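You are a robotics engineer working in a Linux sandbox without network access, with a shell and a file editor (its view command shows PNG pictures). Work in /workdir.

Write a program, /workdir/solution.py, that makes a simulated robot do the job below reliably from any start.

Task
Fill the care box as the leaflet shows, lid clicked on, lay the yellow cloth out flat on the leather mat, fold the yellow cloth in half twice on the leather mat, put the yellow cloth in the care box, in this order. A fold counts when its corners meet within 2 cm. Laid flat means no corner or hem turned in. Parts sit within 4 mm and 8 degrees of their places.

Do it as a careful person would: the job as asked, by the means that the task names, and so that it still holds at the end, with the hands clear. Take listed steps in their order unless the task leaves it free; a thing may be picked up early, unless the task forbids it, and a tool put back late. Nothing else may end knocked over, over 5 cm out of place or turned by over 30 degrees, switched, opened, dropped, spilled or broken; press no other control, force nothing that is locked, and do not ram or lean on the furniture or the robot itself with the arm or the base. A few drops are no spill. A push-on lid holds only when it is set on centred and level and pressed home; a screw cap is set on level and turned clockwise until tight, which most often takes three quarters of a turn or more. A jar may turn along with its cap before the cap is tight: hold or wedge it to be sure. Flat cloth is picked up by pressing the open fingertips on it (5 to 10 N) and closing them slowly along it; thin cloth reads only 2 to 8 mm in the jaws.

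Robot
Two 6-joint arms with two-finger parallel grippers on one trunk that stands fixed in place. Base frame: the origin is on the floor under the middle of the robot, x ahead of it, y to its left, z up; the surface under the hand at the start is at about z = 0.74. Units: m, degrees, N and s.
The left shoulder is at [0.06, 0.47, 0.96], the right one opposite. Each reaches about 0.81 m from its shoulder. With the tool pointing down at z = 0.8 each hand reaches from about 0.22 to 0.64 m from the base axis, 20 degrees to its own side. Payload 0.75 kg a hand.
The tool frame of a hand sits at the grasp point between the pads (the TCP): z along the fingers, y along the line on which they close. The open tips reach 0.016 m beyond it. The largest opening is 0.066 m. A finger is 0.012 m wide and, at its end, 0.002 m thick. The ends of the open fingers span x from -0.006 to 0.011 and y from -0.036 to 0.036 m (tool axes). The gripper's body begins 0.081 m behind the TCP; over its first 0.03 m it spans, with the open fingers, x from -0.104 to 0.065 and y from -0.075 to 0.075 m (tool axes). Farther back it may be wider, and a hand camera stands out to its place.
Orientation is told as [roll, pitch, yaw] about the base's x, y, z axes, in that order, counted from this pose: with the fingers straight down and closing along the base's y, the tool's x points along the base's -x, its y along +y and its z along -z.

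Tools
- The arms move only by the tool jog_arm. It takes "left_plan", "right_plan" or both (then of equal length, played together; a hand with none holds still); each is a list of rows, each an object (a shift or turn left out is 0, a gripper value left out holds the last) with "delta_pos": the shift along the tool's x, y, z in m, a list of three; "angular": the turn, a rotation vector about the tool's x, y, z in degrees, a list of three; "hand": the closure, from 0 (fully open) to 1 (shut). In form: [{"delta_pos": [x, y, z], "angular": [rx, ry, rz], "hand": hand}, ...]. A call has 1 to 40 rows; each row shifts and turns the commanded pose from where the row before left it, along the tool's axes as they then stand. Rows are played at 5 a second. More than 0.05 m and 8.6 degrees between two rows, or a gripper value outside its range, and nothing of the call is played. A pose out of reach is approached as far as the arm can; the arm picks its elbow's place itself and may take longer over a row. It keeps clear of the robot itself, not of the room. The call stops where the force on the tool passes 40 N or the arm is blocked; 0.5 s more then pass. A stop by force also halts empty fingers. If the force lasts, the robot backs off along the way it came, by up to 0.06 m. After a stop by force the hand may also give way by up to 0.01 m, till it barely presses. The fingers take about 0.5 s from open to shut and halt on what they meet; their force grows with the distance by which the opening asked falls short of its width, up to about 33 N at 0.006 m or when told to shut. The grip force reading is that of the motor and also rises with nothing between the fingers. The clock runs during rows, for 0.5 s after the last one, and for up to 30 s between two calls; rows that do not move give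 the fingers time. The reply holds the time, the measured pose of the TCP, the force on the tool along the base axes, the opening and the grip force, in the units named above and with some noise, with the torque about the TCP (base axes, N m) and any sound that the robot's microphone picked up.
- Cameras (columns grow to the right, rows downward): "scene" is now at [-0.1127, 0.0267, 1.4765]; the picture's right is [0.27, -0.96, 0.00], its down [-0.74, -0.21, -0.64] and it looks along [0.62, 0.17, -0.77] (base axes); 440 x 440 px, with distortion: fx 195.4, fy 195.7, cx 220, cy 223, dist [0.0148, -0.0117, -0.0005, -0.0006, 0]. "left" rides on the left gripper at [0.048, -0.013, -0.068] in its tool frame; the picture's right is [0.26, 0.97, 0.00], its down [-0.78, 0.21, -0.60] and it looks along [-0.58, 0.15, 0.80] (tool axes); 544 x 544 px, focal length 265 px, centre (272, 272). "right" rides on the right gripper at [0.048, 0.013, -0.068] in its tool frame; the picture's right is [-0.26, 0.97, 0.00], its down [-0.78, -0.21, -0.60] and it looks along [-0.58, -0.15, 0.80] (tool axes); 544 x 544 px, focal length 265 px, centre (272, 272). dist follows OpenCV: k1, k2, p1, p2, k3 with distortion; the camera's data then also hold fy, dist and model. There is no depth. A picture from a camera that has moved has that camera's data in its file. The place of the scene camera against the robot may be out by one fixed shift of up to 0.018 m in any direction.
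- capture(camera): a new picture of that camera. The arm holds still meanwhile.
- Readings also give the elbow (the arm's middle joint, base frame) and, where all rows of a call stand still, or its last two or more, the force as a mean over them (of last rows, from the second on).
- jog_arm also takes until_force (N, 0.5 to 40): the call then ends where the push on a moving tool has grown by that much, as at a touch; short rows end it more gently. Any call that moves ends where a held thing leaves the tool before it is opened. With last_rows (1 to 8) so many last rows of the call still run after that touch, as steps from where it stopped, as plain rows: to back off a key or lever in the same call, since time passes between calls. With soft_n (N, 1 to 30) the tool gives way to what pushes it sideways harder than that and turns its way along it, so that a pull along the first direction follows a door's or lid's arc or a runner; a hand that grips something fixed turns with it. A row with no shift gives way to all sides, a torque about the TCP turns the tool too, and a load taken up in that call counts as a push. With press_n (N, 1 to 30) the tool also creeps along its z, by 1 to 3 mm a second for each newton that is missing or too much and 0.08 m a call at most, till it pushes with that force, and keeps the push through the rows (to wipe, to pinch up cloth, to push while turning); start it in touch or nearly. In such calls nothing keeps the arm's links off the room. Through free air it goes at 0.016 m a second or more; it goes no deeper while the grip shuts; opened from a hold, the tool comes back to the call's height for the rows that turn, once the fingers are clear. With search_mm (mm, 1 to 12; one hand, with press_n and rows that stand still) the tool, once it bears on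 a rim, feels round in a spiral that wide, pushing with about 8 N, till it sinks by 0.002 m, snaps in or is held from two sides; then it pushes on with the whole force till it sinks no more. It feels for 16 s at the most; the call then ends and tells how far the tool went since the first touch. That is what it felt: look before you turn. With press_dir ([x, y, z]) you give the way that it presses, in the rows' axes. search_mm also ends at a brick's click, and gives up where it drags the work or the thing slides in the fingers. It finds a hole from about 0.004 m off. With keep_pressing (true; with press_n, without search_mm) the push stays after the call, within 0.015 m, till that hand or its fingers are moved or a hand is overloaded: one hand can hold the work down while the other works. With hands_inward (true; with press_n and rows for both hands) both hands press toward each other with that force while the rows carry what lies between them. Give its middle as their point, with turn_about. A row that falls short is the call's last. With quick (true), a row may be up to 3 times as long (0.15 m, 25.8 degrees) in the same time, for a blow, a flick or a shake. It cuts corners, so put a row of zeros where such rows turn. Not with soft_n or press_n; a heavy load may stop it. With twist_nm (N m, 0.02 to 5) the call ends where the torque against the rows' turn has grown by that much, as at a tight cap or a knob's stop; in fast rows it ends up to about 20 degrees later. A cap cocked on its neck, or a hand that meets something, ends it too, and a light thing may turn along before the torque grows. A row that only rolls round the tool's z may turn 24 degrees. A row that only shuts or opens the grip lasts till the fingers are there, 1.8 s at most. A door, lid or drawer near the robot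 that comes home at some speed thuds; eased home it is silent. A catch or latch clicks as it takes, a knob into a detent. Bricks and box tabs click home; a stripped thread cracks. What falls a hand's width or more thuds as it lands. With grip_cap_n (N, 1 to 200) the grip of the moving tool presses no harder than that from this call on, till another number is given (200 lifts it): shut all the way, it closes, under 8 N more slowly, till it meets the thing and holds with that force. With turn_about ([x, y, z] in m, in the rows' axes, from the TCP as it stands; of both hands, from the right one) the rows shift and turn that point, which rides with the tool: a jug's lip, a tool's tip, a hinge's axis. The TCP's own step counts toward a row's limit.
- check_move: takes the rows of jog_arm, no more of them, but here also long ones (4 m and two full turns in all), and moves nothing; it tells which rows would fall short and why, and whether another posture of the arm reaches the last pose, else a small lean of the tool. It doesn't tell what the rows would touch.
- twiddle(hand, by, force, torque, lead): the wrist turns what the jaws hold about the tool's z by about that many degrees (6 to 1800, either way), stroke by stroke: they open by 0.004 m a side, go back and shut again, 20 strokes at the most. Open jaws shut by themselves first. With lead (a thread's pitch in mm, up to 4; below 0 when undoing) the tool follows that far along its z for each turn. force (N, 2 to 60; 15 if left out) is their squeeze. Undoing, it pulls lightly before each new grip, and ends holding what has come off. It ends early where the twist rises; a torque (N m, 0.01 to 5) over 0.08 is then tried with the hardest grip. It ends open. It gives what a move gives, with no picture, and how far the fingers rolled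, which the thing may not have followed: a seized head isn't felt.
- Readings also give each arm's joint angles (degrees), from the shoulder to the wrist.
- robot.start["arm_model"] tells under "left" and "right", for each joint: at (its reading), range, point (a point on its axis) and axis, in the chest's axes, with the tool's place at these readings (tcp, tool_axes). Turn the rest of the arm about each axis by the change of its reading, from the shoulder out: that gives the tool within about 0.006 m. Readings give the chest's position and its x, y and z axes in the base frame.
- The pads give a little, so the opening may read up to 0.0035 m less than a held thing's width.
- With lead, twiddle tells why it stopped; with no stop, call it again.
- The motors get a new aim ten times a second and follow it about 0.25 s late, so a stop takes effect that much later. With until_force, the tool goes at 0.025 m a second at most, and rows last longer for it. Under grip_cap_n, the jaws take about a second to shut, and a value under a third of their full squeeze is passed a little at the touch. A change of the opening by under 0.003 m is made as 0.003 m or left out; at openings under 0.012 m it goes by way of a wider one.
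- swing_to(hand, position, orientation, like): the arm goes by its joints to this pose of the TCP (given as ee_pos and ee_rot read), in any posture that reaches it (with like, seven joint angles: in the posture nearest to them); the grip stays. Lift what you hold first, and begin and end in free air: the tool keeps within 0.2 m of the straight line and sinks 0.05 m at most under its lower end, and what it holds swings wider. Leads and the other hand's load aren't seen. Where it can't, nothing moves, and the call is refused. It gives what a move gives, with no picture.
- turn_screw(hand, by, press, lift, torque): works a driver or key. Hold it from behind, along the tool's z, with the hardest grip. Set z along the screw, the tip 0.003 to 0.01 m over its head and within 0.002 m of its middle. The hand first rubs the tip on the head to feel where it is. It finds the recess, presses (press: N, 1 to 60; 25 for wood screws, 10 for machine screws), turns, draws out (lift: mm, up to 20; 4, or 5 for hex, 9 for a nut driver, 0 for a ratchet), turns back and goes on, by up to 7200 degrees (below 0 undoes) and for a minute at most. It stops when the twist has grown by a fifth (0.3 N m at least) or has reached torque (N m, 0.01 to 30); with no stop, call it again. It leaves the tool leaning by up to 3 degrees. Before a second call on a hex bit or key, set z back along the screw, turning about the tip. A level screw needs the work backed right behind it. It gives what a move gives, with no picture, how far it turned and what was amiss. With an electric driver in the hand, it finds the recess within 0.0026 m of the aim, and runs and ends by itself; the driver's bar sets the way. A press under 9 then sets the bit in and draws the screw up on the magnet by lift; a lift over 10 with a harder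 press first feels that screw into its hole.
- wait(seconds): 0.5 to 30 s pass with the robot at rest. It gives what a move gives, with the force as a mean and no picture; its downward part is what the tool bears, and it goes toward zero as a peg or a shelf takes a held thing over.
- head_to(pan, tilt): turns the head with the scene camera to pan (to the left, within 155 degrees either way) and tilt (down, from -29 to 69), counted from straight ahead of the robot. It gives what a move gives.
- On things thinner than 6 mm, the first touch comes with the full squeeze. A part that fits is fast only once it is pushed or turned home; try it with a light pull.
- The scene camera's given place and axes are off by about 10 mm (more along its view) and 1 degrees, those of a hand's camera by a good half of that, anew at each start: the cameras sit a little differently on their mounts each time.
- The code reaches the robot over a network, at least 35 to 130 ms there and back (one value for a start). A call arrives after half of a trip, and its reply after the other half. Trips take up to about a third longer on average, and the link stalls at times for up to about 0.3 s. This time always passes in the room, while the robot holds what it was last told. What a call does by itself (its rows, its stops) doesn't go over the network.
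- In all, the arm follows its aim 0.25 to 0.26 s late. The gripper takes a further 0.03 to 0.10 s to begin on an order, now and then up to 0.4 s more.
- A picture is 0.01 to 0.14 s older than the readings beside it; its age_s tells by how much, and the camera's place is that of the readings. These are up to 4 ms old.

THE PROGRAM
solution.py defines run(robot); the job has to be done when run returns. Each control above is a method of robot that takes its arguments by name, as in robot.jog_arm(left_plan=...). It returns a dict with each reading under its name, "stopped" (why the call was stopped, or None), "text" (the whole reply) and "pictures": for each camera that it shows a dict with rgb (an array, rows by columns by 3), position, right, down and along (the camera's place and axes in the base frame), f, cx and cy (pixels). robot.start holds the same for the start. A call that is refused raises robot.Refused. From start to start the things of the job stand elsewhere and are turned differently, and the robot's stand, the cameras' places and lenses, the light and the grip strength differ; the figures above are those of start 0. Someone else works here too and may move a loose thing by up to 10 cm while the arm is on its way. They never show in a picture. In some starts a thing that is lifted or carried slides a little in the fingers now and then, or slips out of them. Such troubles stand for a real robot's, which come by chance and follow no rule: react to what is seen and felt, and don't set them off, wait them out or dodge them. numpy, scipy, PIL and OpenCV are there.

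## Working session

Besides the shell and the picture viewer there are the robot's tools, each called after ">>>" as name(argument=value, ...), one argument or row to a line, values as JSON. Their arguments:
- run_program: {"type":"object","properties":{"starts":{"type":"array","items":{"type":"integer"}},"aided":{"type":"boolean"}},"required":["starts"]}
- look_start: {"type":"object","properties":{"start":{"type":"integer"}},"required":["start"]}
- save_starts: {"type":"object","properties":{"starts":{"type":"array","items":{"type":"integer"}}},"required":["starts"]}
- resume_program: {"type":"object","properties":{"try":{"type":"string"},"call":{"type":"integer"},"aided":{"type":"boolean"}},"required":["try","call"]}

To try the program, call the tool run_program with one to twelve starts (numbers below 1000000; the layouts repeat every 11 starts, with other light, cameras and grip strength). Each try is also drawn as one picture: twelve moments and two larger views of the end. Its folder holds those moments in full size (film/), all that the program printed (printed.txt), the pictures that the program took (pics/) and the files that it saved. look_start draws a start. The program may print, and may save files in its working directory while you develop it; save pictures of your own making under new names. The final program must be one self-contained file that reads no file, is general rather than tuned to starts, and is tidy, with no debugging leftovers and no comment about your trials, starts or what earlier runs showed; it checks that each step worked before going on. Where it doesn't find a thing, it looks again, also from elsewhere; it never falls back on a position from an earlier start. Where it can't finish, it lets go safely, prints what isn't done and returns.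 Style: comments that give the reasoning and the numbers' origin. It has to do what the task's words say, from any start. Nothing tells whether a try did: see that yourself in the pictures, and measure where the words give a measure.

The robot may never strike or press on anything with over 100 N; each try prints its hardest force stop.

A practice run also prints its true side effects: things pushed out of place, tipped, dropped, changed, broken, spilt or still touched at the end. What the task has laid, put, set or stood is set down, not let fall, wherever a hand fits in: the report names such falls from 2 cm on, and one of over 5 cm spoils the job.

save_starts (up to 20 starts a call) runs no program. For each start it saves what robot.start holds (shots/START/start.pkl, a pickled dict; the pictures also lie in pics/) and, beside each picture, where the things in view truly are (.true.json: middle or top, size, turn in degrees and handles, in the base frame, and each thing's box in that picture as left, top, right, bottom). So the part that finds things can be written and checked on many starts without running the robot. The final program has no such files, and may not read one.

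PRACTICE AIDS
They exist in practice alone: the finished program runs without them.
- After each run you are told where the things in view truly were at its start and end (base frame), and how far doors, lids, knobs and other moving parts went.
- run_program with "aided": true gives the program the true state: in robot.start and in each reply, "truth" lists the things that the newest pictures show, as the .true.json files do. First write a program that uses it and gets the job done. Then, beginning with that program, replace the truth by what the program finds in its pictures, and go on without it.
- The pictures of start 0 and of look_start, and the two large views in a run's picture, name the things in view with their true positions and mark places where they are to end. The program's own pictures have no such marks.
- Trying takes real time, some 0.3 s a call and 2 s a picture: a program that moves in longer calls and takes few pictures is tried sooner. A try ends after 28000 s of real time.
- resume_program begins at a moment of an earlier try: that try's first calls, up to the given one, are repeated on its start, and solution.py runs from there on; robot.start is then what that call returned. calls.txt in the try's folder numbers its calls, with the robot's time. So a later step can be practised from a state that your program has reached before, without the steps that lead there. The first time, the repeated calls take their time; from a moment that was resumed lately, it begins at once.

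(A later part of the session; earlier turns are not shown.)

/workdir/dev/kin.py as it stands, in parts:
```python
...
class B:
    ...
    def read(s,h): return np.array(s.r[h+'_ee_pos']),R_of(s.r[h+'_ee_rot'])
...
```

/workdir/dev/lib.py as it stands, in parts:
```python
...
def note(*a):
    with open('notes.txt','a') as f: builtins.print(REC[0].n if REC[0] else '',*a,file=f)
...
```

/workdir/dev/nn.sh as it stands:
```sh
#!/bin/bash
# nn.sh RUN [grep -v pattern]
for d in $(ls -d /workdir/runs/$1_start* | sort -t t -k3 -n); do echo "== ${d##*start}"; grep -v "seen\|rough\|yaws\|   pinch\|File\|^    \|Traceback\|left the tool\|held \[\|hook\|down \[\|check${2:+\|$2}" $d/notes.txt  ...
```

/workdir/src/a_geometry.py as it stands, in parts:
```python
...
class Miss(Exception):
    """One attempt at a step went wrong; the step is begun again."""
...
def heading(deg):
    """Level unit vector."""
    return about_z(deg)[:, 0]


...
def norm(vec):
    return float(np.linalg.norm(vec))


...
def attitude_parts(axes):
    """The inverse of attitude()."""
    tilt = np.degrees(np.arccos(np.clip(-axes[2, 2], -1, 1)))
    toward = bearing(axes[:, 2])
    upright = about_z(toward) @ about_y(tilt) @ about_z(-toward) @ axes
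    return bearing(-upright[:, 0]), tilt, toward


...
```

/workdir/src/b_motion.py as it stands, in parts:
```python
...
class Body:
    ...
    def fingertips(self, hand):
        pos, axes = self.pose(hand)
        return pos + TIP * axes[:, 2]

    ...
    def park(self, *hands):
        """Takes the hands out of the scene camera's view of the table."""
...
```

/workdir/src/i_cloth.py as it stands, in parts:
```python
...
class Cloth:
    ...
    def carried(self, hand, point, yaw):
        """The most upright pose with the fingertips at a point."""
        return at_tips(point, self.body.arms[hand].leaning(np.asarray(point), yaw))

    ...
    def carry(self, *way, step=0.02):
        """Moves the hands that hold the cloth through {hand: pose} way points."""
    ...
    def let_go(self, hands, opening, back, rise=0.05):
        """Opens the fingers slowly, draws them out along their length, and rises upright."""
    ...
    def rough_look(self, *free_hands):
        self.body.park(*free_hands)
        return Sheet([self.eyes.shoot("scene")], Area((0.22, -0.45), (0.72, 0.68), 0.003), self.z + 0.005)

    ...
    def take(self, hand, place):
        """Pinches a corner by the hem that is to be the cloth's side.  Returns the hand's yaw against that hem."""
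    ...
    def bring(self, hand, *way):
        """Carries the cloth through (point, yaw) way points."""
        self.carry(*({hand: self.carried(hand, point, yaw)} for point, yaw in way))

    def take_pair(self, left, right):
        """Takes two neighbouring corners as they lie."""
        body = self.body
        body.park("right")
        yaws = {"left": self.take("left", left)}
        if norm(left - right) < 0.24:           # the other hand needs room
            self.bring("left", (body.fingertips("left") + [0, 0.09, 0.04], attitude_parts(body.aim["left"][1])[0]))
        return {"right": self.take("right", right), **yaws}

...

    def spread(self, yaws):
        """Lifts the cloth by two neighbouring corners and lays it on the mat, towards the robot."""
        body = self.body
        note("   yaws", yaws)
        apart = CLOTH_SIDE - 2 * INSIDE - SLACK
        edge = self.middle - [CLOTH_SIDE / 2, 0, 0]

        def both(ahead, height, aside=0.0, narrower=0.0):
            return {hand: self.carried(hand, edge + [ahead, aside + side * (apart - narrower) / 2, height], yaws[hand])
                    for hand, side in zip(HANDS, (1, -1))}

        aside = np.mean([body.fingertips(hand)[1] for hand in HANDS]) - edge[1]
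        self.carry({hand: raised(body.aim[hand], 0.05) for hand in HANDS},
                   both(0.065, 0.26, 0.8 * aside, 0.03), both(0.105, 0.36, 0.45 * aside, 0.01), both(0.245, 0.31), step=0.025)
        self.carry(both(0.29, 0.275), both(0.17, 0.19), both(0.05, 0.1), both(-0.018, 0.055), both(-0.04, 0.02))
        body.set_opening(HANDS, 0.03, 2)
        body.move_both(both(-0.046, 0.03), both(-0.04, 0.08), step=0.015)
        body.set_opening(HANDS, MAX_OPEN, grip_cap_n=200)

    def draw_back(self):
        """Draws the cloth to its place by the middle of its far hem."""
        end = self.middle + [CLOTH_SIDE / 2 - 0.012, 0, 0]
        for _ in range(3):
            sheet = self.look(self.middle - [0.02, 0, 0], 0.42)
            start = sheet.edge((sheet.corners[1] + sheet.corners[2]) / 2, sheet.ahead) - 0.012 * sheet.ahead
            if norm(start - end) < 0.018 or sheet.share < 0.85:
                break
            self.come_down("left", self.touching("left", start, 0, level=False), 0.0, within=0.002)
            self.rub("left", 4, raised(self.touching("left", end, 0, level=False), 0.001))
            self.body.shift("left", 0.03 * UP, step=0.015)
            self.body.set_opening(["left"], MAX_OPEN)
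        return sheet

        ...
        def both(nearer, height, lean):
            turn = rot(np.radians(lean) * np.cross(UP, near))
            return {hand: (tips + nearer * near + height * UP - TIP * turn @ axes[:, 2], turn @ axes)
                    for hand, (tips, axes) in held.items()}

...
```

>>> run_program(
  starts=[0,1,2,3,5,8],
  aided=true,
)

```text
start 0: the program ran to its end; ended at 265 s after 164 calls; force stops 2, the hardest at 40 N; side effects: none; picture: runs/106_start0/film.png
truly, at the start (base frame, m): care box middle [0.435, 0.39, 0.753], turned -28.0 degrees; polish tin middle [0.567, -0.036, 0.759], turned -91.0 degrees; polish brush middle [0.638, -0.175, 0.757], turned 77.0 degrees; polish tin lid middle [0.513, -0.116, 0.745], turned -83.0 degrees; yellow cloth middle [0.389, -0.132, 0.758], its own corners [[0.358, -0.022, 0.741], [0.364, -0.124, 0.741], [0.49, -0.228, 0.741], [0.319, -0.151, 0.741]], 24% lying open; leather mat top [0.455, 0.195, 0.742], turned -90.0 degrees; care box top [0.418, 0.357, 0.747], turned -28.0 degrees; long candle arm middle [0.31, -0.595, 0.769], turned -90.0 degrees; candlestick foot middle [0.49, -0.595, 0.819], turned -90.0 degrees; drip pan middle [0.41, -0.355, 0.745], turned -90.0 degrees; drip pan middle [0.315, -0.355, 0.745], turned -90.0 degrees
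truly, at the end (base frame, m): care box middle [0.452, 0.504, 0.751], turned -90.0 degrees; polish tin middle [0.567, -0.036, 0.759], turned -91.0 degrees; polish brush middle [0.638, -0.175, 0.757], turned 77.0 degrees; polish tin lid middle [0.513, -0.116, 0.745], turned -83.0 degrees; yellow cloth middle [0.278, 0.162, 0.721], its own corners [[0.232, 0.328, 0.688], [0.217, 0.134, 0.599], [0.291, -0.032, 0.741], [0.446, 0.214, 0.752]], 59% lying open; leather mat top [0.455, 0.195, 0.742], turned -90.0 degrees; care box top [0.415, 0.504, 0.745], turned -90.0 degrees; drip pan middle [0.315, -0.355, 0.745], turned -90.0 degrees; drip pan middle [0.41, -0.355, 0.745], turned -90.0 degrees; long candle arm middle [0.31, -0.595, 0.769], turned -90.0 degrees; drip pan middle [0.315, -0.26, 0.745], turned -90.0 degrees; drip pan middle [0.41, -0.26, 0.745], turned -90.0 degrees; drip pan middle [0.5, -0.307, 0.745], turned -90.0 degrees; candlestick foot middle [0.49, -0.595, 0.819], turned -90.0 degrees; short candle arm middle [0.585, -0.32, 0.767], turned -90.0 degrees
Trouble('the cloth does not lie flat')

start 1: the program ran to its end; ended at 226 s after 157 calls; force stops 0; side effects: none; picture: runs/106_start1/film.png
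truly, at the start (base frame, m): care box middle [0.425, 0.459, 0.752], turned 81.0 degrees; polish tin middle [0.517, -0.023, 0.759], turned -69.0 degrees; polish brush middle [0.651, -0.134, 0.757], turned 77.0 degrees; polish tin lid middle [0.557, -0.11, 0.745], turned 173.0 degrees; yellow cloth middle [0.389, -0.132, 0.758], its own corners [[0.358, -0.022, 0.741], [0.364, -0.124, 0.741], [0.49, -0.229, 0.741], [0.319, -0.151, 0.741]], 24% lying open; leather mat top [0.455, 0.195, 0.742], turned -90.0 degrees; care box top [0.461, 0.453, 0.746], turned 81.0 degrees; drip pan middle [0.315, -0.26, 0.745], turned -90.0 degrees; drip pan middle [0.41, -0.26, 0.745], turned -90.0 degrees; drip pan middle [0.315, -0.355, 0.745], turned -90.0 degrees; drip pan middle [0.5, -0.307, 0.745], turned -90.0 degrees; drip pan middle [0.41, -0.355, 0.745], turned -90.0 degrees; short candle arm middle [0.585, -0.32, 0.767], turned -90.0 degrees
truly, at the end (base frame, m): care box middle [0.46, 0.502, 0.751], turned -92.0 degrees; polish tin middle [0.517, -0.023, 0.759], turned -69.0 degrees; polish brush middle [0.651, -0.134, 0.757], turned 77.0 degrees; polish tin lid middle [0.557, -0.11, 0.745], turned 173.0 degrees; yellow cloth middle [0.382, 0.117, 0.754], its own corners [[0.36, 0.237, 0.743], [0.392, 0.058, 0.743], [0.344, -0.036, 0.742], [0.442, 0.079, 0.745]], 33% lying open; leather mat top [0.455, 0.195, 0.742], turned -90.0 degrees; care box top [0.423, 0.503, 0.745], turned -92.0 degrees; drip pan middle [0.41, -0.26, 0.745], turned -90.0 degrees; drip pan middle [0.315, -0.26, 0.745], turned -90.0 degrees; drip pan middle [0.5, -0.307, 0.745], turned -90.0 degrees; drip pan middle [0.41, -0.355, 0.745], turned -90.0 degrees; drip pan middle [0.315,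 -0.355, 0.745], turned -90.0 degrees; short candle arm middle [0.585, -0.32, 0.767], turned -90.0 degrees; care kit leaflet middle [0.821, 0.238, 0.873], turned -90.0 degrees
Trouble('the cloth does not lie flat')

start 2: the program ran to its end; ended at 263 s after 160 calls; force stops 0; side effects: none; picture: runs/106_start2/film.png
truly, at the start (base frame, m): care box middle [0.457, 0.382, 0.753], turned 84.0 degrees; polish tin middle [0.476, -0.088, 0.759], turned -104.0 degrees; polish brush middle [0.615, -0.075, 0.757], turned -3.0 degrees; polish tin lid middle [0.607, -0.167, 0.745], turned 68.0 degrees; yellow cloth middle [0.389, -0.132, 0.758], its own corners [[0.358, -0.022, 0.741], [0.364, -0.124, 0.741], [0.49, -0.229, 0.741], [0.319, -0.151, 0.741]], 24% lying open; leather mat top [0.455, 0.195, 0.742], turned -90.0 degrees; care box top [0.494, 0.378, 0.747], turned 84.0 degrees; drip pan middle [0.315, -0.26, 0.745], turned -90.0 degrees; drip pan middle [0.41, -0.26, 0.745], turned -90.0 degrees; drip pan middle [0.5, -0.307, 0.745], turned -90.0 degrees; drip pan middle [0.315, -0.355, 0.745], turned -90.0 degrees; drip pan middle [0.41, -0.355, 0.745], turned -90.0 degrees; short candle arm middle [0.585, -0.32, 0.767], turned -90.0 degrees
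truly, at the end (base frame, m): care box middle [0.439, 0.501, 0.751], turned -91.0 degrees; polish tin middle [0.476, -0.088, 0.759], turned -104.0 degrees; polish brush middle [0.615, -0.075, 0.757], turned -3.0 degrees; polish tin lid middle [0.607, -0.167, 0.745], turned 68.0 degrees; yellow cloth middle [0.335, 0.18, 0.738], its own corners [[0.468, 0.338, 0.743], [0.215, 0.295, 0.688], [0.225, 0.043, 0.697], [0.477, 0.048, 0.743]], 82% lying open; leather mat top [0.455, 0.195, 0.742], turned -90.0 degrees; care box top [0.402, 0.501, 0.745], turned -91.0 degrees; drip pan middle [0.315, -0.355, 0.745], turned -90.0 degrees; drip pan middle [0.41, -0.355, 0.745], turned -90.0 degrees; long candle arm middle [0.31, -0.595, 0.769], turned -90.0 degrees; drip pan middle [0.315, -0.26, 0.745], turned -90.0 degrees; drip pan middle [0.41, -0.26, 0.745], turned -90.0 degrees; drip pan middle [0.5, -0.307, 0.745], turned -90.0 degrees; candlestick foot middle [0.49, -0.595, 0.819], turned -90.0 degrees; short candle arm middle [0.585, -0.32, 0.767], turned -90.0 degrees
Trouble('the cloth does not lie flat')

start 3: the program ran to its end; ended at 222 s after 149 calls; force stops 0; side effects: none; picture: runs/106_start3/film.png
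truly, at the start (base frame, m): care box middle [0.387, 0.442, 0.752], turned -178.0 degrees; polish tin middle [0.661, 0.179, 0.76], turned -9.0 degrees; polish brush middle [0.559, -0.066, 0.757], turned -2.0 degrees; polish tin lid middle [0.614, -0.151, 0.745], turned 100.0 degrees; yellow cloth middle [0.389, -0.132, 0.758], its own corners [[0.358, -0.022, 0.741], [0.364, -0.124, 0.741], [0.49, -0.228, 0.741], [0.319, -0.151, 0.741]], 24% lying open; leather mat top [0.455, 0.195, 0.742], turned -90.0 degrees; care box top [0.385, 0.479, 0.746], turned -178.0 degrees; drip pan middle [0.315, -0.26, 0.745], turned -90.0 degrees; drip pan middle [0.41, -0.26, 0.745], turned -90.0 degrees; drip pan middle [0.5, -0.307, 0.745], turned -90.0 degrees; drip pan middle [0.315, -0.355, 0.745], turned -90.0 degrees; drip pan middle [0.41, -0.355, 0.745], turned -90.0 degrees; care kit leaflet middle [0.812, 0.159, 0.873], turned -87.0 degrees; short candle arm middle [0.585, -0.32, 0.767], turned -90.0 degrees
truly, at the end (base frame, m): care box middle [0.456, 0.501, 0.751], turned -90.0 degrees; polish tin middle [0.661, 0.179, 0.76], turned -9.0 degrees; polish brush middle [0.559, -0.066, 0.757], turned -2.0 degrees; polish tin lid middle [0.614, -0.151, 0.745], turned 100.0 degrees; yellow cloth middle [0.487, 0.185, 0.756], its own corners [[0.465, 0.147, 0.771], [0.515, 0.135, 0.743], [0.515, 0.08, 0.743], [0.407, 0.188, 0.743]], 25% lying open; leather mat top [0.455, 0.195, 0.742], turned -90.0 degrees; care box top [0.419, 0.501, 0.745], turned -90.0 degrees; care kit leaflet middle [0.812, 0.159, 0.873], turned -87.0 degrees; drip pan middle [0.41, -0.26, 0.745], turned -90.0 degrees; drip pan middle [0.315, -0.26, 0.745], turned -90.0 degrees; drip pan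 middle [0.5, -0.307, 0.745], turned -90.0 degrees
Trouble('the cloth does not lie flat')

start 5: the program ran to its end; ended at 189 s after 135 calls; force stops 0; side effects: none; picture: runs/106_start5/film.png
truly, at the start (base frame, m): care box middle [0.471, 0.415, 0.753], turned -11.0 degrees; polish tin middle [0.521, -0.056, 0.759], turned 172.0 degrees; polish brush middle [0.608, -0.087, 0.757], turned 102.0 degrees; polish tin lid middle [0.522, -0.142, 0.745], turned 95.0 degrees; yellow cloth middle [0.389, -0.132, 0.758], its own corners [[0.358, -0.022, 0.741], [0.364, -0.124, 0.741], [0.49, -0.228, 0.741], [0.319, -0.151, 0.741]], 24% lying open; leather mat top [0.455, 0.195, 0.742], turned -90.0 degrees; care box top [0.464, 0.378, 0.747], turned -11.0 degrees; drip pan middle [0.315, -0.26, 0.745], turned -90.0 degrees; drip pan middle [0.41, -0.26, 0.745], turned -90.0 degrees; drip pan middle [0.315, -0.355, 0.745], turned -90.0 degrees; drip pan middle [0.5, -0.307, 0.745], turned -90.0 degrees; drip pan middle [0.41, -0.355, 0.745], turned -90.0 degrees; short candle arm middle [0.585, -0.32, 0.767], turned -90.0 degrees
truly, at the end (base frame, m): care box middle [0.449, 0.502, 0.751], turned -91.0 degrees; polish tin middle [0.521, -0.056, 0.759], turned 172.0 degrees; polish brush middle [0.608, -0.087, 0.757], turned 102.0 degrees; polish tin lid middle [0.522, -0.142, 0.745], turned 95.0 degrees; yellow cloth middle [0.336, 0.047, 0.755], its own corners [[0.332, 0.114, 0.743], [0.338, 0.045, 0.742], [0.353, -0.023, 0.741], [0.263, 0.078, 0.743]], 21% lying open; leather mat top [0.455, 0.195, 0.742], turned -90.0 degrees; care box top [0.412, 0.503, 0.745], turned -91.0 degrees; drip pan middle [0.315, -0.26,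 0.745], turned -90.0 degrees; drip pan middle [0.41, -0.26, 0.745], turned -90.0 degrees; flat offcut middle [0.265, 0.752, 0.888], turned -173.0 degrees; drip pan middle [0.5, -0.307, 0.745], turned -90.0 degrees; drip pan middle [0.315, -0.355, 0.745], turned -90.0 degrees; drip pan middle [0.41, -0.355, 0.745], turned -90.0 degrees; large forged hook middle [0.07, 0.73, 0.883], turned -172.0 degrees; short candle arm middle [0.585, -0.32, 0.767], turned -90.0 degrees
Trouble('the cloth does not lie flat')

start 8: the program ran to its end; ended at 260 s after 166 calls; force stops 0; side effects: none; picture: runs/106_start8/film.png
truly, at the start (base frame, m): care box middle [0.537, 0.444, 0.753], turned -9.0 degrees; polish tin middle [0.483, -0.009, 0.759], turned 81.0 degrees; polish brush middle [0.625, 0.081, 0.759], turned 124.0 degrees; polish tin lid middle [0.615, -0.061, 0.745], turned -85.0 degrees; yellow cloth middle [0.389, -0.082, 0.758], its own corners [[0.358, 0.028, 0.741], [0.364, -0.074, 0.741], [0.49, -0.179, 0.741], [0.319, -0.101, 0.741]], 24% lying open; leather mat top [0.455, 0.245, 0.742], turned -90.0 degrees; care box top [0.531, 0.408, 0.747], turned -9.0 degrees; drip pan middle [0.315, -0.21, 0.745], turned -90.0 degrees; drip pan middle [0.41, -0.21, 0.745], turned -90.0 degrees; care kit leaflet middle [0.805, 0.309, 0.873], turned -87.0 degrees; drip pan middle [0.315, -0.305, 0.745], turned -90.0 degrees; drip pan middle [0.41, -0.305, 0.745], turned -90.0 degrees
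truly, at the end (base frame, m): care box middle [0.456, 0.553, 0.751], turned -91.0 degrees; polish tin middle [0.483, -0.009, 0.759], turned 81.0 degrees; polish brush middle [0.625, 0.081, 0.759], turned 124.0 degrees; polish tin lid middle [0.615, -0.061, 0.745], turned -85.0 degrees; yellow cloth middle [0.381, 0.226, 0.756], its own corners [[0.346, 0.314, 0.743], [0.331, 0.103, 0.743], [0.364, 0.084, 0.744], [0.359, 0.349, 0.747]], 27% lying open; leather mat top [0.455, 0.245, 0.742], turned -90.0 degrees; care box top [0.419, 0.554, 0.745], turned -91.0 degrees; drip pan middle [0.41, -0.21, 0.745], turned -90.0 degrees; drip pan middle [0.315, -0.21, 0.745], turned -90.0 degrees; drip pan middle [0.41, -0.305, 0.745], turned -90.0 degrees; drip pan middle [0.315, -0.305, 0.745], turned -90.0 degrees; short candle arm middle [0.585, -0.27, 0.767], turned -90.0 degrees; care kit leaflet middle [0.805, 0.309, 0.873], turned -87.0 degrees
Trouble('the cloth does not lie flat')
```

```bash
cd /workdir; sed -i 's/\\|yaws\\|/\\|/; s/^for d/for d/' dev/nn.sh; for s in 0 1 2 3 5 8; do echo == $s; grep -v "File\|^    \|Traceback\|left the tool\|   pinch\|tips\|lib.Tr\|^$" runs/106_start$s/notes.txt | sed 's/np.float64//g; s/\.0,/,/g; s/\.0\]/]/g; s/, /,/g; s/  */ /g' | cut -c1-130 | tail -n +2 | tr '\n' '|' | sed 's/|[0-9]* width/ w/g'; echo; done
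```

```text
== 0
45 take left [319,-147] True [22,-79] w 0.0|53 a corner of the cloth was not gripped; trying again|68 rough [ 0.382 -0.163 0.748] 0.22|72 take left [302,-178] True [47,-57] w 0.002|84 take right [465,-234] True [113,-161]|86 STOP 86 in row 1 (right hand): the force on the tool passed its limit at 40 N (the reading|87 SHORT [('right',[466,-191,809],[446,-208,760])]|87 the fingers met something hard; trying again|88 STOP 88 in row 1 (right hand): the force on the tool passed its limit at 40 N (the reading|104 rough [ 0.376 -0.123 0.748] 0.25|114 take left [308,-61] False [-2,-82] w 0.003|128 take right [343,68] True [-7,84] w 0.003|143 take left [391,282] True [6,-82] w 0.0018|152 yaws {'left': (-90.0),'right': (90.0)}|164 flat 0.524 [65,286,235,310] [291,351] [139,110,92,87] [310,160] -30 TRUE 0.59 z761 [182,195,242,243,291,365]|
== 1
46 take left [325,-145] True [23,-77] w 0.007|65 a corner of the cloth was lost from sight; trying again|81 rough [ 0.38 -0.097 0.747] 0.2|85 take left [323,-63] True [3,-88] w 0.0036|103 a corner of the cloth was lost from sight; trying again|119 rough [ 0.367 -0.014 0.747] 0.19|129 take left [326,92] True [17,-80] w 0.006|143 take right [361,-21] True [52,139] w 0.0|151 a corner of the cloth was not gripped; trying again|
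== 2
38 take left [325,-151] True [22,-79] w 0.0021|56 a corner of the cloth was lost from sight; trying again|72 rough [ 0.376 -0.118 0.747] 0.19|75 take right [448,-212] True [112,-163] w 0.0021|87 the cloth had to be brought within the left hand's reach; trying again|102 rough [ 0.337 -0.004 0.747] 0.16|106 take left [414,45] True [-115,154] w 0.003|120 take right [393,12] True [57,143] w 0.0021|142 take left [340,167] False [48,-32] w 0.0021|148 yaws {'left': (-90.0),'right': (-4.624401290309294)}|160 flat 0.782 [238,288,235,276] [378,358] [111,107,99,100] [364,181] 3 TRUE 0.82 z755 [252,252,257,290,360,382]|
== 3
44 take left [320,-149] True [23,-79] w 0.0023|62 a corner of the cloth was lost from sight; trying again|78 rough [ 0.372 -0.109 0.747] 0.2|82 take left [323,-62] True [3,-96] w 0.0034|100 a corner of the cloth was lost from sight; trying again|116 rough [ 0.37 -0.024 0.747] 0.18|120 take left [370,103] True [-64,-153] w 0.003|133 take right [379,70] True [47,128] w 0.0019|143 SHORT [('left',[492,229,806],[523,230,783]),('right',[483,114,796],[513,110,776])]|143 the cloth slipped; trying again|
== 5
45 take left [326,-147] True [24,-78] w 0.0022|63 a corner of the cloth was lost from sight; trying again|79 rough [ 0.388 -0.109 0.747] 0.19|83 take left [332,-63] True [13,-87] w 0.004|100 a corner of the cloth was lost from sight; trying again|116 rough [ 0.382 -0.026 0.747] 0.19|119 take right [466,-116] True [120,-154] w 0.0022|131 the cloth had to be brought within the left hand's reach; trying again|
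== 8
45 take left [322,-96] True [23,-79] w 0.002|63 a corner of the cloth was lost from sight; trying again|79 rough [ 0.375 -0.032 0.748] 0.2|83 take left [307,-28] True [26,-74] w 0.002|101 a corner of the cloth was lost from sight; trying again|117 rough [0.364 0.021 0.748] 0.19|121 take left [415,126] True [-95,168] w 0.0026|135 take right [415,112] True [62,150] w 0.002|151 take left [394,240] True [37,-66] w 0.002|159 yaws {'left': (-90.0),'right': (-1.8850967795625024)}|160 SHORT [('left',[350,298,1006],[524,373,1069]),('right',[349,121,1015],[519,93,1064])]|160 the cloth slipped; trying again|
```

View /workdir/runs/106_start2/film.png

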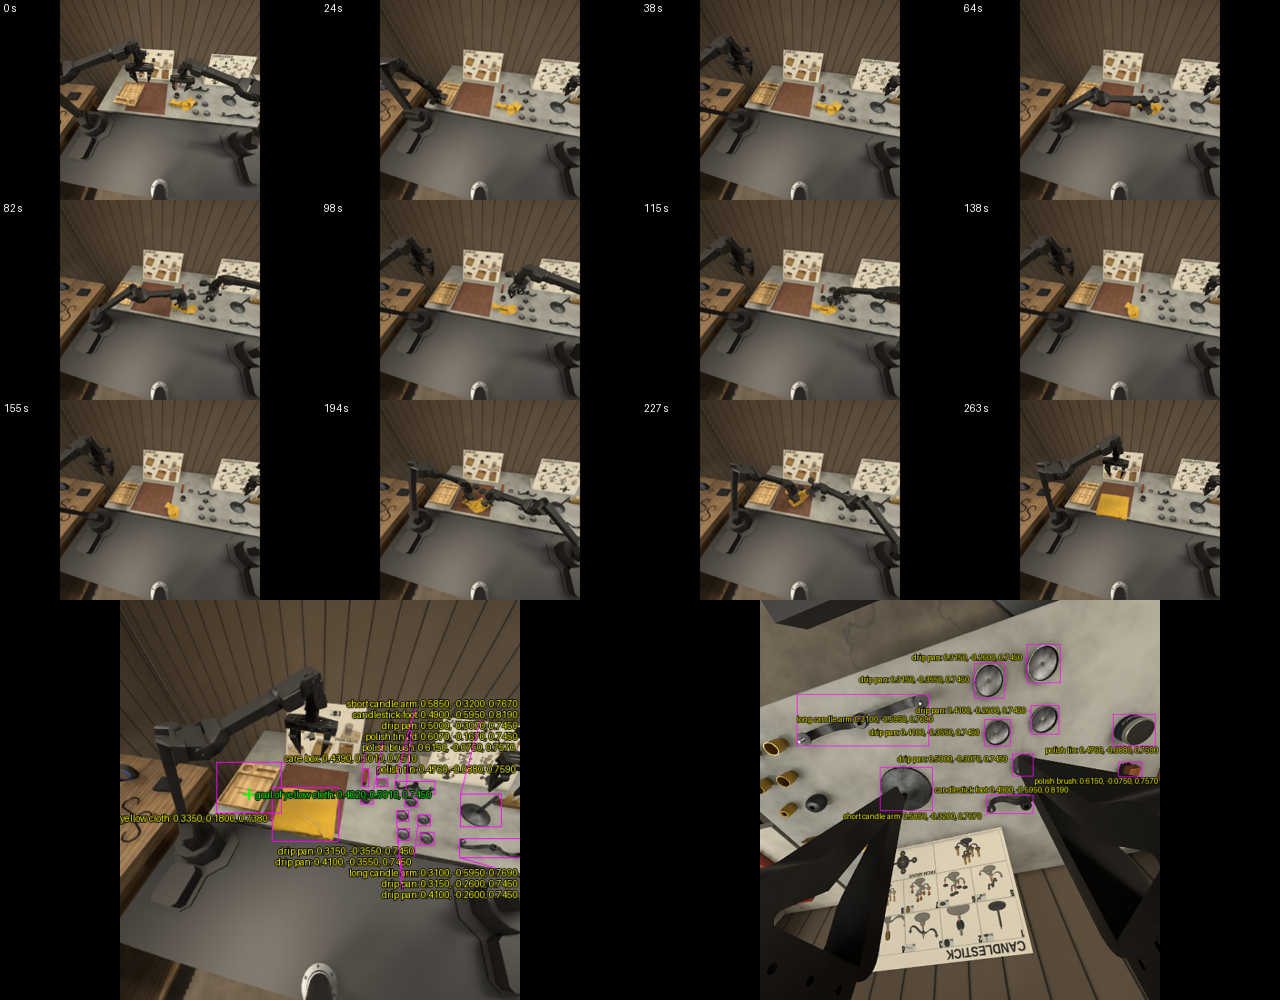

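```bash
cd /workdir; python3 - <<'E'
s=open('src/i_cloth.py').read()
a=s.index('    def take_pair('); b=s.index('    def spread(')
s=s[:a]+'''    def extreme(self, way, free_hand):
        """The point of the cloth that lies farthest in some direction."""
        outline = self.rough_look(free_hand).outline
        return outline[(outline @ heading(way)).argmax()]

    def take_pair(self, left, right):
        """Takes two neighbouring corners as they lie."""
        body = self.body
        body.park("right")
        yaws = {"left": self.take("left", left)}
        if norm(left - right) < 0.26:           # the other hand needs room: the hem between them is drawn out
            yaw = attitude_parts(body.aim["left"][1])[0]
            self.bring("left", (body.fingertips("left") + 0.03 * UP, yaw), (self.middle + [-0.07, -0.08, 0.03], yaw))
            right = self.extreme(-105, "right")
        return {"right": self.take("right", right), **yaws}

    def find_pair(self, tip):
        """Gets hold of two neighbouring corners, however the cloth lies.

        Hung from any point, its lowest point is a corner; hung from a corner, it is the opposite
        one.  Hung between these two, the cloth is a triangle whose apex is a neighbour of both.
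        """
        body, line = self.body, self.middle + [-0.05, 0.05, 0]
        if norm((tip - body.arms["left"].shoulder)[:2]) > 0.7:
            body.park("left")
            self.take("right", tip)
            self.bring("right", (body.fingertips("right") + 0.04 * UP, attitude_parts(body.aim["right"][1])[0]),
                       (line + [-0.04, -0.22, 0.03], 0))
            self.let_go(["right"], 0.03, 0.0)
            tip = self.extreme(90, "right")
        body.park("right")
        for _ in range(3):
            self.take("left", tip)
            self.bring("left", (body.fingertips("left") + 0.2 * UP, attitude_parts(body.aim["left"][1])[0]),
                       (line + [0, -0.2, 0.43], -45), (line + [0, -0.29, 0.38], -45),
                       (line + [0, 0.02, 0.04], -45), (line + 0.03 * UP, -45))
            tip = self.extreme(-90, "right")
            note("   line", round(norm(tip - line), 3))
            if norm(tip - line) > 0.31:         # the diagonal is 0.42, of which the pinch takes 0.05
                break
            self.let_go(["left"], 0.03, 0.0)
        else:
            raise Miss("no corner of the cloth was found")
        yaws = {"right": self.take("right", tip)}
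        held = {hand: body.fingertips(hand) for hand in HANDS}
        turned = {"left": -45, "right": yaws["right"] + 45}
        self.carry(*({hand: self.carried(hand, [x, held[hand][1], self.z + height], turned[hand]) for hand in HANDS}
                     for x, height in ((0.36, 0.08), (0.31, 0.25), (0.28, 0.22), (0.4, 0.11), (0.52, 0.025))))
        self.let_go(["left"], 0.03, 0.0)
        return {"left": self.take("left", self.extreme(180, "left")), **yaws}

'''+s[b:]
s=s.replace("or sheet.share < 0.85:","or sheet.share < 0.65:")
open('src/i_cloth.py','w').write(s)
E
cat > dev/nl.sh <<'E'
#!/bin/bash
# nl.sh RUN [grep -v pattern]: one line per start
for d in $(ls -d /workdir/runs/$1_start* | sort -t t -k3 -n); do echo -n "== ${d##*start}: "; grep -v "File\|^    \|Traceback\|left the tool\|   pinch\|tips\|lib.Tr\|^$\|rough\|held \[\|hook\|check\|yaws${2:+\|$2}" $d/notes.txt | sed 's/np.float64//g; s/\.0,/,/g; s/\.0\]/]/g; s/, /,/g; s/  */ /g; s/; trying again//; s/the force on the tool passed.*/40N/' | cut -c1-140 | sed 's/^[0-9]* take \(.\)[a-z]* \(\[[^]]*\]\) \(.\).*/\1\2\3/' | tr '\n' '|' | sed 's/|[0-9]* width 0.0*/ w/g; s/|\([0-9]* \(flat\|once\|twice\)\)/\n   \1/g'; echo; done
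E
chmod +x dev/nl.sh
```

```text
(no output)
```

>>> run_program(
  starts=[0,1,2,3,5,8],
  aided=true,
)

```text
start 0: the program ran to its end; ended at 276 s after 185 calls; force stops 0; side effects: none; picture: runs/107_start0/film.png
truly, at the start (base frame, m): care box middle [0.435, 0.39, 0.753], turned -28.0 degrees; polish tin middle [0.567, -0.036, 0.759], turned -91.0 degrees; polish brush middle [0.638, -0.175, 0.757], turned 77.0 degrees; polish tin lid middle [0.513, -0.116, 0.745], turned -83.0 degrees; yellow cloth middle [0.389, -0.132, 0.758], its own corners [[0.358, -0.022, 0.741], [0.364, -0.124, 0.741], [0.49, -0.228, 0.741], [0.319, -0.151, 0.741]], 24% lying open; leather mat top [0.455, 0.195, 0.742], turned -90.0 degrees; care box top [0.418, 0.357, 0.747], turned -28.0 degrees; long candle arm middle [0.31, -0.595, 0.769], turned -90.0 degrees; candlestick foot middle [0.49, -0.595, 0.819], turned -90.0 degrees; drip pan middle [0.41, -0.355, 0.745], turned -90.0 degrees; drip pan middle [0.315, -0.355, 0.745], turned -90.0 degrees
truly, at the end (base frame, m): care box middle [0.454, 0.505, 0.751], turned -91.0 degrees; polish tin middle [0.567, -0.036, 0.759], turned -91.0 degrees; polish brush middle [0.638, -0.175, 0.757], turned 77.0 degrees; polish tin lid middle [0.513, -0.116, 0.745], turned -83.0 degrees; yellow cloth middle [0.393, 0.154, 0.757], its own corners [[0.41, 0.13, 0.774], [0.466, 0.207, 0.794], [0.33, 0.075, 0.745], [0.424, 0.044, 0.766]], 24% lying open; leather mat top [0.455, 0.195, 0.742], turned -90.0 degrees; care box top [0.417, 0.505, 0.745], turned -91.0 degrees; drip pan middle [0.315, -0.355, 0.745], turned -90.0 degrees; drip pan middle [0.41, -0.355, 0.745], turned -90.0 degrees;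 long candle arm middle [0.31, -0.595, 0.769], turned -90.0 degrees; drip pan middle [0.315, -0.26, 0.745], turned -90.0 degrees; drip pan middle [0.41, -0.26, 0.745], turned -90.0 degrees; drip pan middle [0.5, -0.307, 0.745], turned -90.0 degrees; care kit leaflet middle [0.791, 0.219, 0.873], turned -81.0 degrees; candlestick foot middle [0.49, -0.595, 0.819], turned -90.0 degrees; short candle arm middle [0.585, -0.32, 0.767], turned -90.0 degrees
Trouble('the cloth does not lie flat')

start 1: the program ran to its end; ended at 252 s after 176 calls; force stops 3, the hardest at 40 N; side effects: none; picture: runs/107_start1/film.png
truly, at the start (base frame, m): care box middle [0.425, 0.459, 0.752], turned 81.0 degrees; polish tin middle [0.517, -0.023, 0.759], turned -69.0 degrees; polish brush middle [0.651, -0.134, 0.757], turned 77.0 degrees; polish tin lid middle [0.557, -0.11, 0.745], turned 173.0 degrees; yellow cloth middle [0.389, -0.132, 0.758], its own corners [[0.358, -0.022, 0.741], [0.364, -0.124, 0.741], [0.49, -0.229, 0.741], [0.319, -0.151, 0.741]], 24% lying open; leather mat top [0.455, 0.195, 0.742], turned -90.0 degrees; care box top [0.461, 0.453, 0.746], turned 81.0 degrees; drip pan middle [0.315, -0.26, 0.745], turned -90.0 degrees; drip pan middle [0.41, -0.26, 0.745], turned -90.0 degrees; drip pan middle [0.315, -0.355, 0.745], turned -90.0 degrees; drip pan middle [0.5, -0.307, 0.745], turned -90.0 degrees; drip pan middle [0.41, -0.355, 0.745], turned -90.0 degrees; short candle arm middle [0.585, -0.32, 0.767], turned -90.0 degrees
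truly, at the end (base frame, m): care box middle [0.46, 0.503, 0.751], turned -92.0 degrees; polish tin middle [0.517, -0.023, 0.759], turned -69.0 degrees; polish brush middle [0.651, -0.134, 0.757], turned 77.0 degrees; polish tin lid middle [0.557, -0.11, 0.745], turned 173.0 degrees; yellow cloth middle [0.419, 0.114, 0.753], its own corners [[0.389, 0.049, 0.743], [0.374, 0.244, 0.743], [0.355, 0.057, 0.743], [0.426, -0.008, 0.741]], 31% lying open; leather mat top [0.455, 0.195, 0.742], turned -90.0 degrees; care box top [0.423, 0.504, 0.745], turned -92.0 degrees; drip pan middle [0.315, -0.355, 0.745], turned -90.0 degrees; drip pan middle [0.41, -0.355, 0.745], turned -90.0 degrees; long candle arm middle [0.31, -0.595, 0.769], turned -90.0 degrees; drip pan middle [0.315, -0.26, 0.745], turned -90.0 degrees; drip pan middle [0.41, -0.26, 0.745], turned -90.0 degrees; drip pan middle [0.5, -0.307, 0.745], turned -90.0 degrees; candlestick foot middle [0.49, -0.595, 0.819], turned -90.0 degrees; short candle arm middle [0.585, -0.32, 0.767], turned -90.0 degrees; care kit leaflet middle [0.821, 0.238, 0.873], turned -90.0 degrees
Trouble('the cloth does not lie flat')

start 2: the program ran to its end; ended at 286 s after 183 calls; force stops 1, the hardest at 40 N; side effects: none; picture: runs/107_start2/film.png
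truly, at the start (base frame, m): care box middle [0.457, 0.382, 0.753], turned 84.0 degrees; polish tin middle [0.476, -0.088, 0.759], turned -104.0 degrees; polish brush middle [0.615, -0.075, 0.757], turned -3.0 degrees; polish tin lid middle [0.607, -0.167, 0.745], turned 68.0 degrees; yellow cloth middle [0.389, -0.132, 0.758], its own corners [[0.358, -0.022, 0.741], [0.364, -0.124, 0.741], [0.49, -0.229, 0.741], [0.319, -0.151, 0.741]], 24% lying open; leather mat top [0.455, 0.195, 0.742], turned -90.0 degrees; care box top [0.494, 0.378, 0.747], turned 84.0 degrees; drip pan middle [0.315, -0.26, 0.745], turned -90.0 degrees; drip pan middle [0.41, -0.26, 0.745], turned -90.0 degrees; drip pan middle [0.5, -0.307, 0.745], turned -90.0 degrees; drip pan middle [0.315, -0.355, 0.745], turned -90.0 degrees; drip pan middle [0.41, -0.355, 0.745], turned -90.0 degrees; short candle arm middle [0.585, -0.32, 0.767], turned -90.0 degrees
truly, at the end (base frame, m): care box middle [0.441, 0.502, 0.751], turned -90.0 degrees; polish tin middle [0.476, -0.088, 0.759], turned -104.0 degrees; polish brush middle [0.615, -0.075, 0.757], turned -3.0 degrees; polish tin lid middle [0.607, -0.167, 0.745], turned 68.0 degrees; yellow cloth middle [0.366, 0.109, 0.752], its own corners [[0.336, 0.295, 0.745], [0.34, 0.032, 0.753], [0.324, -0.011, 0.741], [0.397, 0.056, 0.758]], 34% lying open; leather mat top [0.455, 0.195, 0.742], turned -90.0 degrees; care box top [0.404, 0.502, 0.745], turned -90.0 degrees; drip pan middle [0.315, -0.355, 0.745], turned -90.0 degrees; drip pan middle [0.41, -0.355, 0.745], turned -90.0 degrees; long candle arm middle [0.31, -0.595, 0.769], turned -90.0 degrees; drip pan middle [0.315, -0.26, 0.745], turned -90.0 degrees; drip pan middle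 [0.41, -0.26, 0.745], turned -90.0 degrees; drip pan middle [0.5, -0.307, 0.745], turned -90.0 degrees; candlestick foot middle [0.49, -0.595, 0.819], turned -90.0 degrees; care kit leaflet middle [0.798, 0.187, 0.873], turned -89.0 degrees; short candle arm middle [0.585, -0.32, 0.767], turned -90.0 degrees
Trouble('the cloth does not lie flat')

start 3: the program ran to its end; ended at 249 s after 170 calls; force stops 0; side effects: none; picture: runs/107_start3/film.png
truly, at the start (base frame, m): care box middle [0.387, 0.442, 0.752], turned -178.0 degrees; polish tin middle [0.661, 0.179, 0.76], turned -9.0 degrees; polish brush middle [0.559, -0.066, 0.757], turned -2.0 degrees; polish tin lid middle [0.614, -0.151, 0.745], turned 100.0 degrees; yellow cloth middle [0.389, -0.132, 0.758], its own corners [[0.358, -0.022, 0.741], [0.364, -0.124, 0.741], [0.49, -0.228, 0.741], [0.319, -0.151, 0.741]], 24% lying open; leather mat top [0.455, 0.195, 0.742], turned -90.0 degrees; care box top [0.385, 0.479, 0.746], turned -178.0 degrees; drip pan middle [0.315, -0.26, 0.745], turned -90.0 degrees; drip pan middle [0.41, -0.26, 0.745], turned -90.0 degrees; drip pan middle [0.5, -0.307, 0.745], turned -90.0 degrees; drip pan middle [0.315, -0.355, 0.745], turned -90.0 degrees; drip pan middle [0.41, -0.355, 0.745], turned -90.0 degrees; care kit leaflet middle [0.812, 0.159, 0.873], turned -87.0 degrees; short candle arm middle [0.585, -0.32, 0.767], turned -90.0 degrees
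truly, at the end (base frame, m): care box middle [0.457, 0.501, 0.751], turned -90.0 degrees; polish tin middle [0.661, 0.179, 0.76], turned -9.0 degrees; polish brush middle [0.559, -0.066, 0.757], turned -2.0 degrees; polish tin lid middle [0.614, -0.151, 0.745], turned 100.0 degrees; yellow cloth middle [0.371, 0.136, 0.754], its own corners [[0.348, 0.227, 0.769], [0.348, 0.074, 0.785], [0.367, -0.002, 0.741], [0.319, 0.11, 0.751]], 28% lying open; leather mat top [0.455, 0.195, 0.742], turned -90.0 degrees; care box top [0.42, 0.501, 0.745], turned -90.0 degrees; drip pan middle [0.315, -0.355, 0.745], turned -90.0 degrees; drip pan middle [0.41, -0.355, 0.745], turned -90.0 degrees; long candle arm middle [0.31, -0.595, 0.769], turned -90.0 degrees; drip pan middle [0.315, -0.26, 0.745], turned -90.0 degrees; drip pan middle [0.41, -0.26, 0.745], turned -90.0 degrees; drip pan middle [0.5, -0.307, 0.745], turned -90.0 degrees; candlestick foot middle [0.49, -0.595, 0.819], turned -90.0 degrees; short candle arm middle [0.585, -0.32, 0.767], turned -90.0 degrees; care kit leaflet middle [0.812, 0.159, 0.873], turned -87.0 degrees
Trouble('the cloth does not lie flat')

start 5: the program ran to its end; ended at 288 s after 189 calls; force stops 1, the hardest at 40 N; side effects: none; picture: runs/107_start5/film.png
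truly, at the start (base frame, m): care box middle [0.471, 0.415, 0.753], turned -11.0 degrees; polish tin middle [0.521, -0.056, 0.759], turned 172.0 degrees; polish brush middle [0.608, -0.087, 0.757], turned 102.0 degrees; polish tin lid middle [0.522, -0.142, 0.745], turned 95.0 degrees; yellow cloth middle [0.389, -0.132, 0.758], its own corners [[0.358, -0.022, 0.741], [0.364, -0.124, 0.741], [0.49, -0.228, 0.741], [0.319, -0.151, 0.741]], 24% lying open; leather mat top [0.455, 0.195, 0.742], turned -90.0 degrees; care box top [0.464, 0.378, 0.747], turned -11.0 degrees; drip pan middle [0.315, -0.26, 0.745], turned -90.0 degrees; drip pan middle [0.41, -0.26, 0.745], turned -90.0 degrees; drip pan middle [0.315, -0.355, 0.745], turned -90.0 degrees; drip pan middle [0.5, -0.307, 0.745], turned -90.0 degrees; drip pan middle [0.41, -0.355, 0.745], turned -90.0 degrees; short candle arm middle [0.585, -0.32, 0.767], turned -90.0 degrees
truly, at the end (base frame, m): care box middle [0.448, 0.504, 0.751], turned -90.0 degrees; polish tin middle [0.521, -0.056, 0.759], turned 172.0 degrees; polish brush middle [0.608, -0.087, 0.757], turned 102.0 degrees; polish tin lid middle [0.522, -0.142, 0.745], turned 95.0 degrees; yellow cloth middle [0.388, 0.117, 0.756], its own corners [[0.361, 0.232, 0.743], [0.406, 0.209, 0.745], [0.437, 0.058, 0.743], [0.42, 0.047, 0.743]], 29% lying open; leather mat top [0.455, 0.195, 0.742], turned -90.0 degrees; care box top [0.411, 0.504, 0.745], turned -90.0 degrees; drip pan middle [0.315, -0.355, 0.745], turned -90.0 degrees; drip pan middle [0.41, -0.355, 0.745], turned -90.0 degrees; long candle arm middle [0.31, -0.595, 0.769], turned -90.0 degrees; drip pan middle [0.315, -0.26, 0.745], turned -90.0 degrees; drip pan middle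 [0.41, -0.26, 0.745], turned -90.0 degrees; drip pan middle [0.5, -0.307, 0.745], turned -90.0 degrees; candlestick foot middle [0.49, -0.595, 0.819], turned -90.0 degrees; short candle arm middle [0.585, -0.32, 0.767], turned -90.0 degrees; care kit leaflet middle [0.821, 0.158, 0.873], turned -92.0 degrees
Trouble('the cloth does not lie flat')

start 8: the program ran to its end; ended at 174 s after 133 calls; force stops 0; side effects: none; picture: runs/107_start8/film.png
truly, at the start (base frame, m): care box middle [0.537, 0.444, 0.753], turned -9.0 degrees; polish tin middle [0.483, -0.009, 0.759], turned 81.0 degrees; polish brush middle [0.625, 0.081, 0.759], turned 124.0 degrees; polish tin lid middle [0.615, -0.061, 0.745], turned -85.0 degrees; yellow cloth middle [0.389, -0.082, 0.758], its own corners [[0.358, 0.028, 0.741], [0.364, -0.074, 0.741], [0.49, -0.179, 0.741], [0.319, -0.101, 0.741]], 24% lying open; leather mat top [0.455, 0.245, 0.742], turned -90.0 degrees; care box top [0.531, 0.408, 0.747], turned -9.0 degrees; drip pan middle [0.315, -0.21, 0.745], turned -90.0 degrees; drip pan middle [0.41, -0.21, 0.745], turned -90.0 degrees; care kit leaflet middle [0.805, 0.309, 0.873], turned -87.0 degrees; drip pan middle [0.315, -0.305, 0.745], turned -90.0 degrees; drip pan middle [0.41, -0.305, 0.745], turned -90.0 degrees
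truly, at the end (base frame, m): care box middle [0.456, 0.553, 0.751], turned -90.0 degrees; polish tin middle [0.483, -0.009, 0.759], turned 81.0 degrees; polish brush middle [0.625, 0.081, 0.759], turned 124.0 degrees; polish tin lid middle [0.615, -0.061, 0.745], turned -85.0 degrees; yellow cloth middle [0.372, 0.141, 0.754], its own corners [[0.354, 0.213, 0.743], [0.371, 0.145, 0.743], [0.438, 0.01, 0.741], [0.333, 0.176, 0.743]], 25% lying open; leather mat top [0.455, 0.245, 0.742], turned -90.0 degrees; care box top [0.419, 0.553, 0.745], turned -90.0 degrees; long candle arm middle [0.31, -0.545, 0.769], turned -90.0 degrees; drip pan middle [0.315, -0.305, 0.745], turned -90.0 degrees; drip pan middle [0.41, -0.305, 0.745], turned -90.0 degrees; candlestick foot middle [0.49, -0.545, 0.819], turned -90.0 degrees; drip pan middle [0.315, -0.21, 0.745], turned -90.0 degrees; drip pan middle [0.41, -0.21, 0.745], turned -90.0 degrees; drip pan middle [0.5, -0.257, 0.745], turned -90.0 degrees; short candle arm middle [0.585, -0.27, 0.767], turned -90.0 degrees; care kit leaflet middle [0.805, 0.309, 0.873], turned -87.0 degrees
Trouble('the cloth does not lie flat')
```

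```bash
cd /workdir; dev/nl.sh 107 "P shut"
```

```text
== 0: l[319,-147]T w2|r[356,-40]F|64 SHORT [('right',[369,-47,880],[381,-15,789])]|65 SHORT [('right',[369,-47,881],[381,-15,771])]|66 SHORT [('right',[369,-47,881],[381,-15,760])]|66 the fingers met something hard|69 SHORT [('left',[356,104,774],[357,100,860])]|72 SHORT [('left',[357,104,798],[330,470,1080]),('right',[370,-46,897],[330,-420,1080])]|73 SHORT [('left',[358,102,854],[330,470,1080]),('right',[366,-49,914],[330,-420,1080])]|74 SHORT [('left',[359,100,869],[330,470,1080]),('right',[364,-52,924],[330,-420,1080])]|79 SHORT [('left',[371,114,962],[339,96,985])]|82 SHORT [('left',[371,114,962],[337,46,985])]|l[326,131]T w32|98 SHORT [('right',[337,-4,955],[358,-38,892])]|r[349,-25]F|107 SHORT [('right',[368,-36,896],[374,1,789])]|108 SHORT [('right',[369,-36,896],[374,1,771])]|109 SHORT [('right',[369,-36,896],[374,1,760])]|109 the fingers met something hard|112 SHORT [('left',[356,108,774],[354,105,860])]|115 SHORT [('left',[356,108,775],[330,470,1080]),('right',[369,-35,896],[330,-420,1080])]|l[417,186]T w27|144 line 0.175|l[381,58]T w18|161 line 0.274|l[371,-37]T w2|178 line 0.189|181 no corner of the cloth was found|
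== 1: l[326,-145]T w68|r[381,-22]T|55 SHORT [('right',[411,2,850],[407,1,788])]|56 TEXT ['the left forearm leant on something,up to 5 N'] []|56 SHORT [('right',[411,2,847],[407,1,770])]|57 SHORT [('right',[411,1,847],[407,1,759])]|57 the fingers met something hard|60 SHORT [('left',[361,112,771],[362,109,860])]|64 SHORT [('left',[359,109,825],[330,470,1080]),('right',[409,0,891],[330,-420,1080])]|65 SHORT [('left',[359,108,842],[330,470,1080]),('right',[403,-6,910],[330,-420,1080])]|66 STOP 66 in row 4 (left hand): 40N|69 STOP 69 in row 1 (left hand): 40N|71 SHORT [('left',[380,146,973],[337,132,997])]|74 SHORT [('left',[380,146,973],[340,69,997])]|l[325,131]T w4|91 SHORT [('right',[345,10,948],[369,-28,896])]|r[374,-25]T|94 SHORT [('right',[382,15,905],[400,2,788])]|95 SHORT [('right',[382,15,905],[400,2,770])]|96 SHORT [('right',[382,15,904],[400,2,759])]|96 the fingers met something hard|99 SHORT [('left',[365,124,773],[366,120,860])]|102 TEXT ['the left forearm leant on something,up to 4 N'] ['stops so far']|102 SHORT [('left',[361,116,774],[330,470,1080]),('right',[385,11,891],[330,-420,1080])]|103 TEXT ['the left forearm leant on something,up to 10 N'] ['stops so far']|103 SHORT [('left',[355,112,842],[330,470,1080]),('right',[367,-16,905],[330,-420,1080])]|104 STOP 104 in row 6 (left hand): 40N|l[413,224]T w74|129 line 0.132|l[314,116]F w3|152 line 0.207|l[431,33]T w18|169 line 0.261|172 no corner of the cloth was found|
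== 2: l[325,-151]T w22|64 a corner of the cloth was lost from sight|l[402,175]T w4|r[345,-97]F|104 SHORT [('right',[366,-51,795],[363,-67,770])]|105 STOP 105 in row 3 (right hand): 40N|105 the fingers met something hard|108 SHORT [('left',[355,147,797],[362,115,860])]|111 SHORT [('left',[365,130,841],[355,147,797]),('right',[368,-51,864],[366,-50,860])]|l[332,163]T w61|140 line 0.191|l[401,37]T w21|155 line 0.27|l[428,-34]T w14|176 line 0.252|179 no corner of the cloth was found|
== 3: l[320,-148]T w19|62 a corner of the cloth was lost from sight|l[331,131]T w23|r[329,-34]F|101 SHORT [('right',[349,-25,877],[356,-10,788])]|102 SHORT [('right',[349,-25,877],[356,-10,770])]|103 SHORT [('right',[349,-25,877],[356,-10,759])]|103 the fingers met something hard|106 SHORT [('left',[355,108,780],[354,105,860])]|109 SHORT [('left',[353,110,801],[330,470,1080]),('right',[349,-24,897],[330,-420,1080])]|l[430,182]T w42|133 line 0.173|l[368,63]T w23|148 line 0.234|l[337,3]T w27|163 line 0.23|166 no corner of the cloth was found|
== 5: l[326,-148]T w18|r[347,-46]F|67 SHORT [('right',[371,-25,866],[373,-22,788])]|68 SHORT [('right',[373,-23,862],[373,-22,770])]|69 SHORT [('right',[373,-23,861],[373,-22,759])]|69 the fingers met something hard|72 SHORT [('left',[365,110,772],[366,106,860])]|75 TEXT ['the left wrist leant on something,up to 5 N'] []|l[317,147]T w58|r[342,-31]F|107 SHORT [('right',[357,-30,876],[372,-11,788])]|108 SHORT [('right',[358,-29,876],[372,-11,770])]|109 SHORT [('right',[358,-29,876],[372,-11,759])]|109 the fingers met something hard|112 SHORT [('left',[364,109,784],[365,104,860])]|115 TEXT ['the left wrist leant on something,up to 10 N'] []|115 SHORT [('left',[366,113,816],[330,470,1080]),('right',[362,-29,901],[330,-420,1080])]|116 STOP 116 in row 8 (left hand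): 40N|l[465,166]T w18|141 line 0.161|l[408,71]T w29|158 line 0.233|l[422,2]F w101|182 line 0.254|185 no corner of the cloth was found|
== 8: l[322,-96]T w2|r[349,8]F|60 SHORT [('right',[377,33,860],[375,34,790])]|61 SHORT [('right',[377,34,860],[375,34,772])]|62 SHORT [('right',[377,34,860],[375,34,761])]|62 the fingers met something hard|65 SHORT [('left',[358,159,779],[360,154,860])]|68 SHORT [('left',[360,157,831],[330,470,1080]),('right',[378,33,895],[330,-420,1080])]|l[327,185]T w7|r[354,12]F|103 SHORT [('right',[381,44,866],[379,38,791])]|104 SHORT [('right',[381,44,865],[379,38,773])]|105 SHORT [('right',[381,44,865],[379,38,762])]|105 the fingers met something hard|108 SHORT [('left',[360,158,786],[360,154,860])]|130 a corner of the cloth was lost from sight|
```

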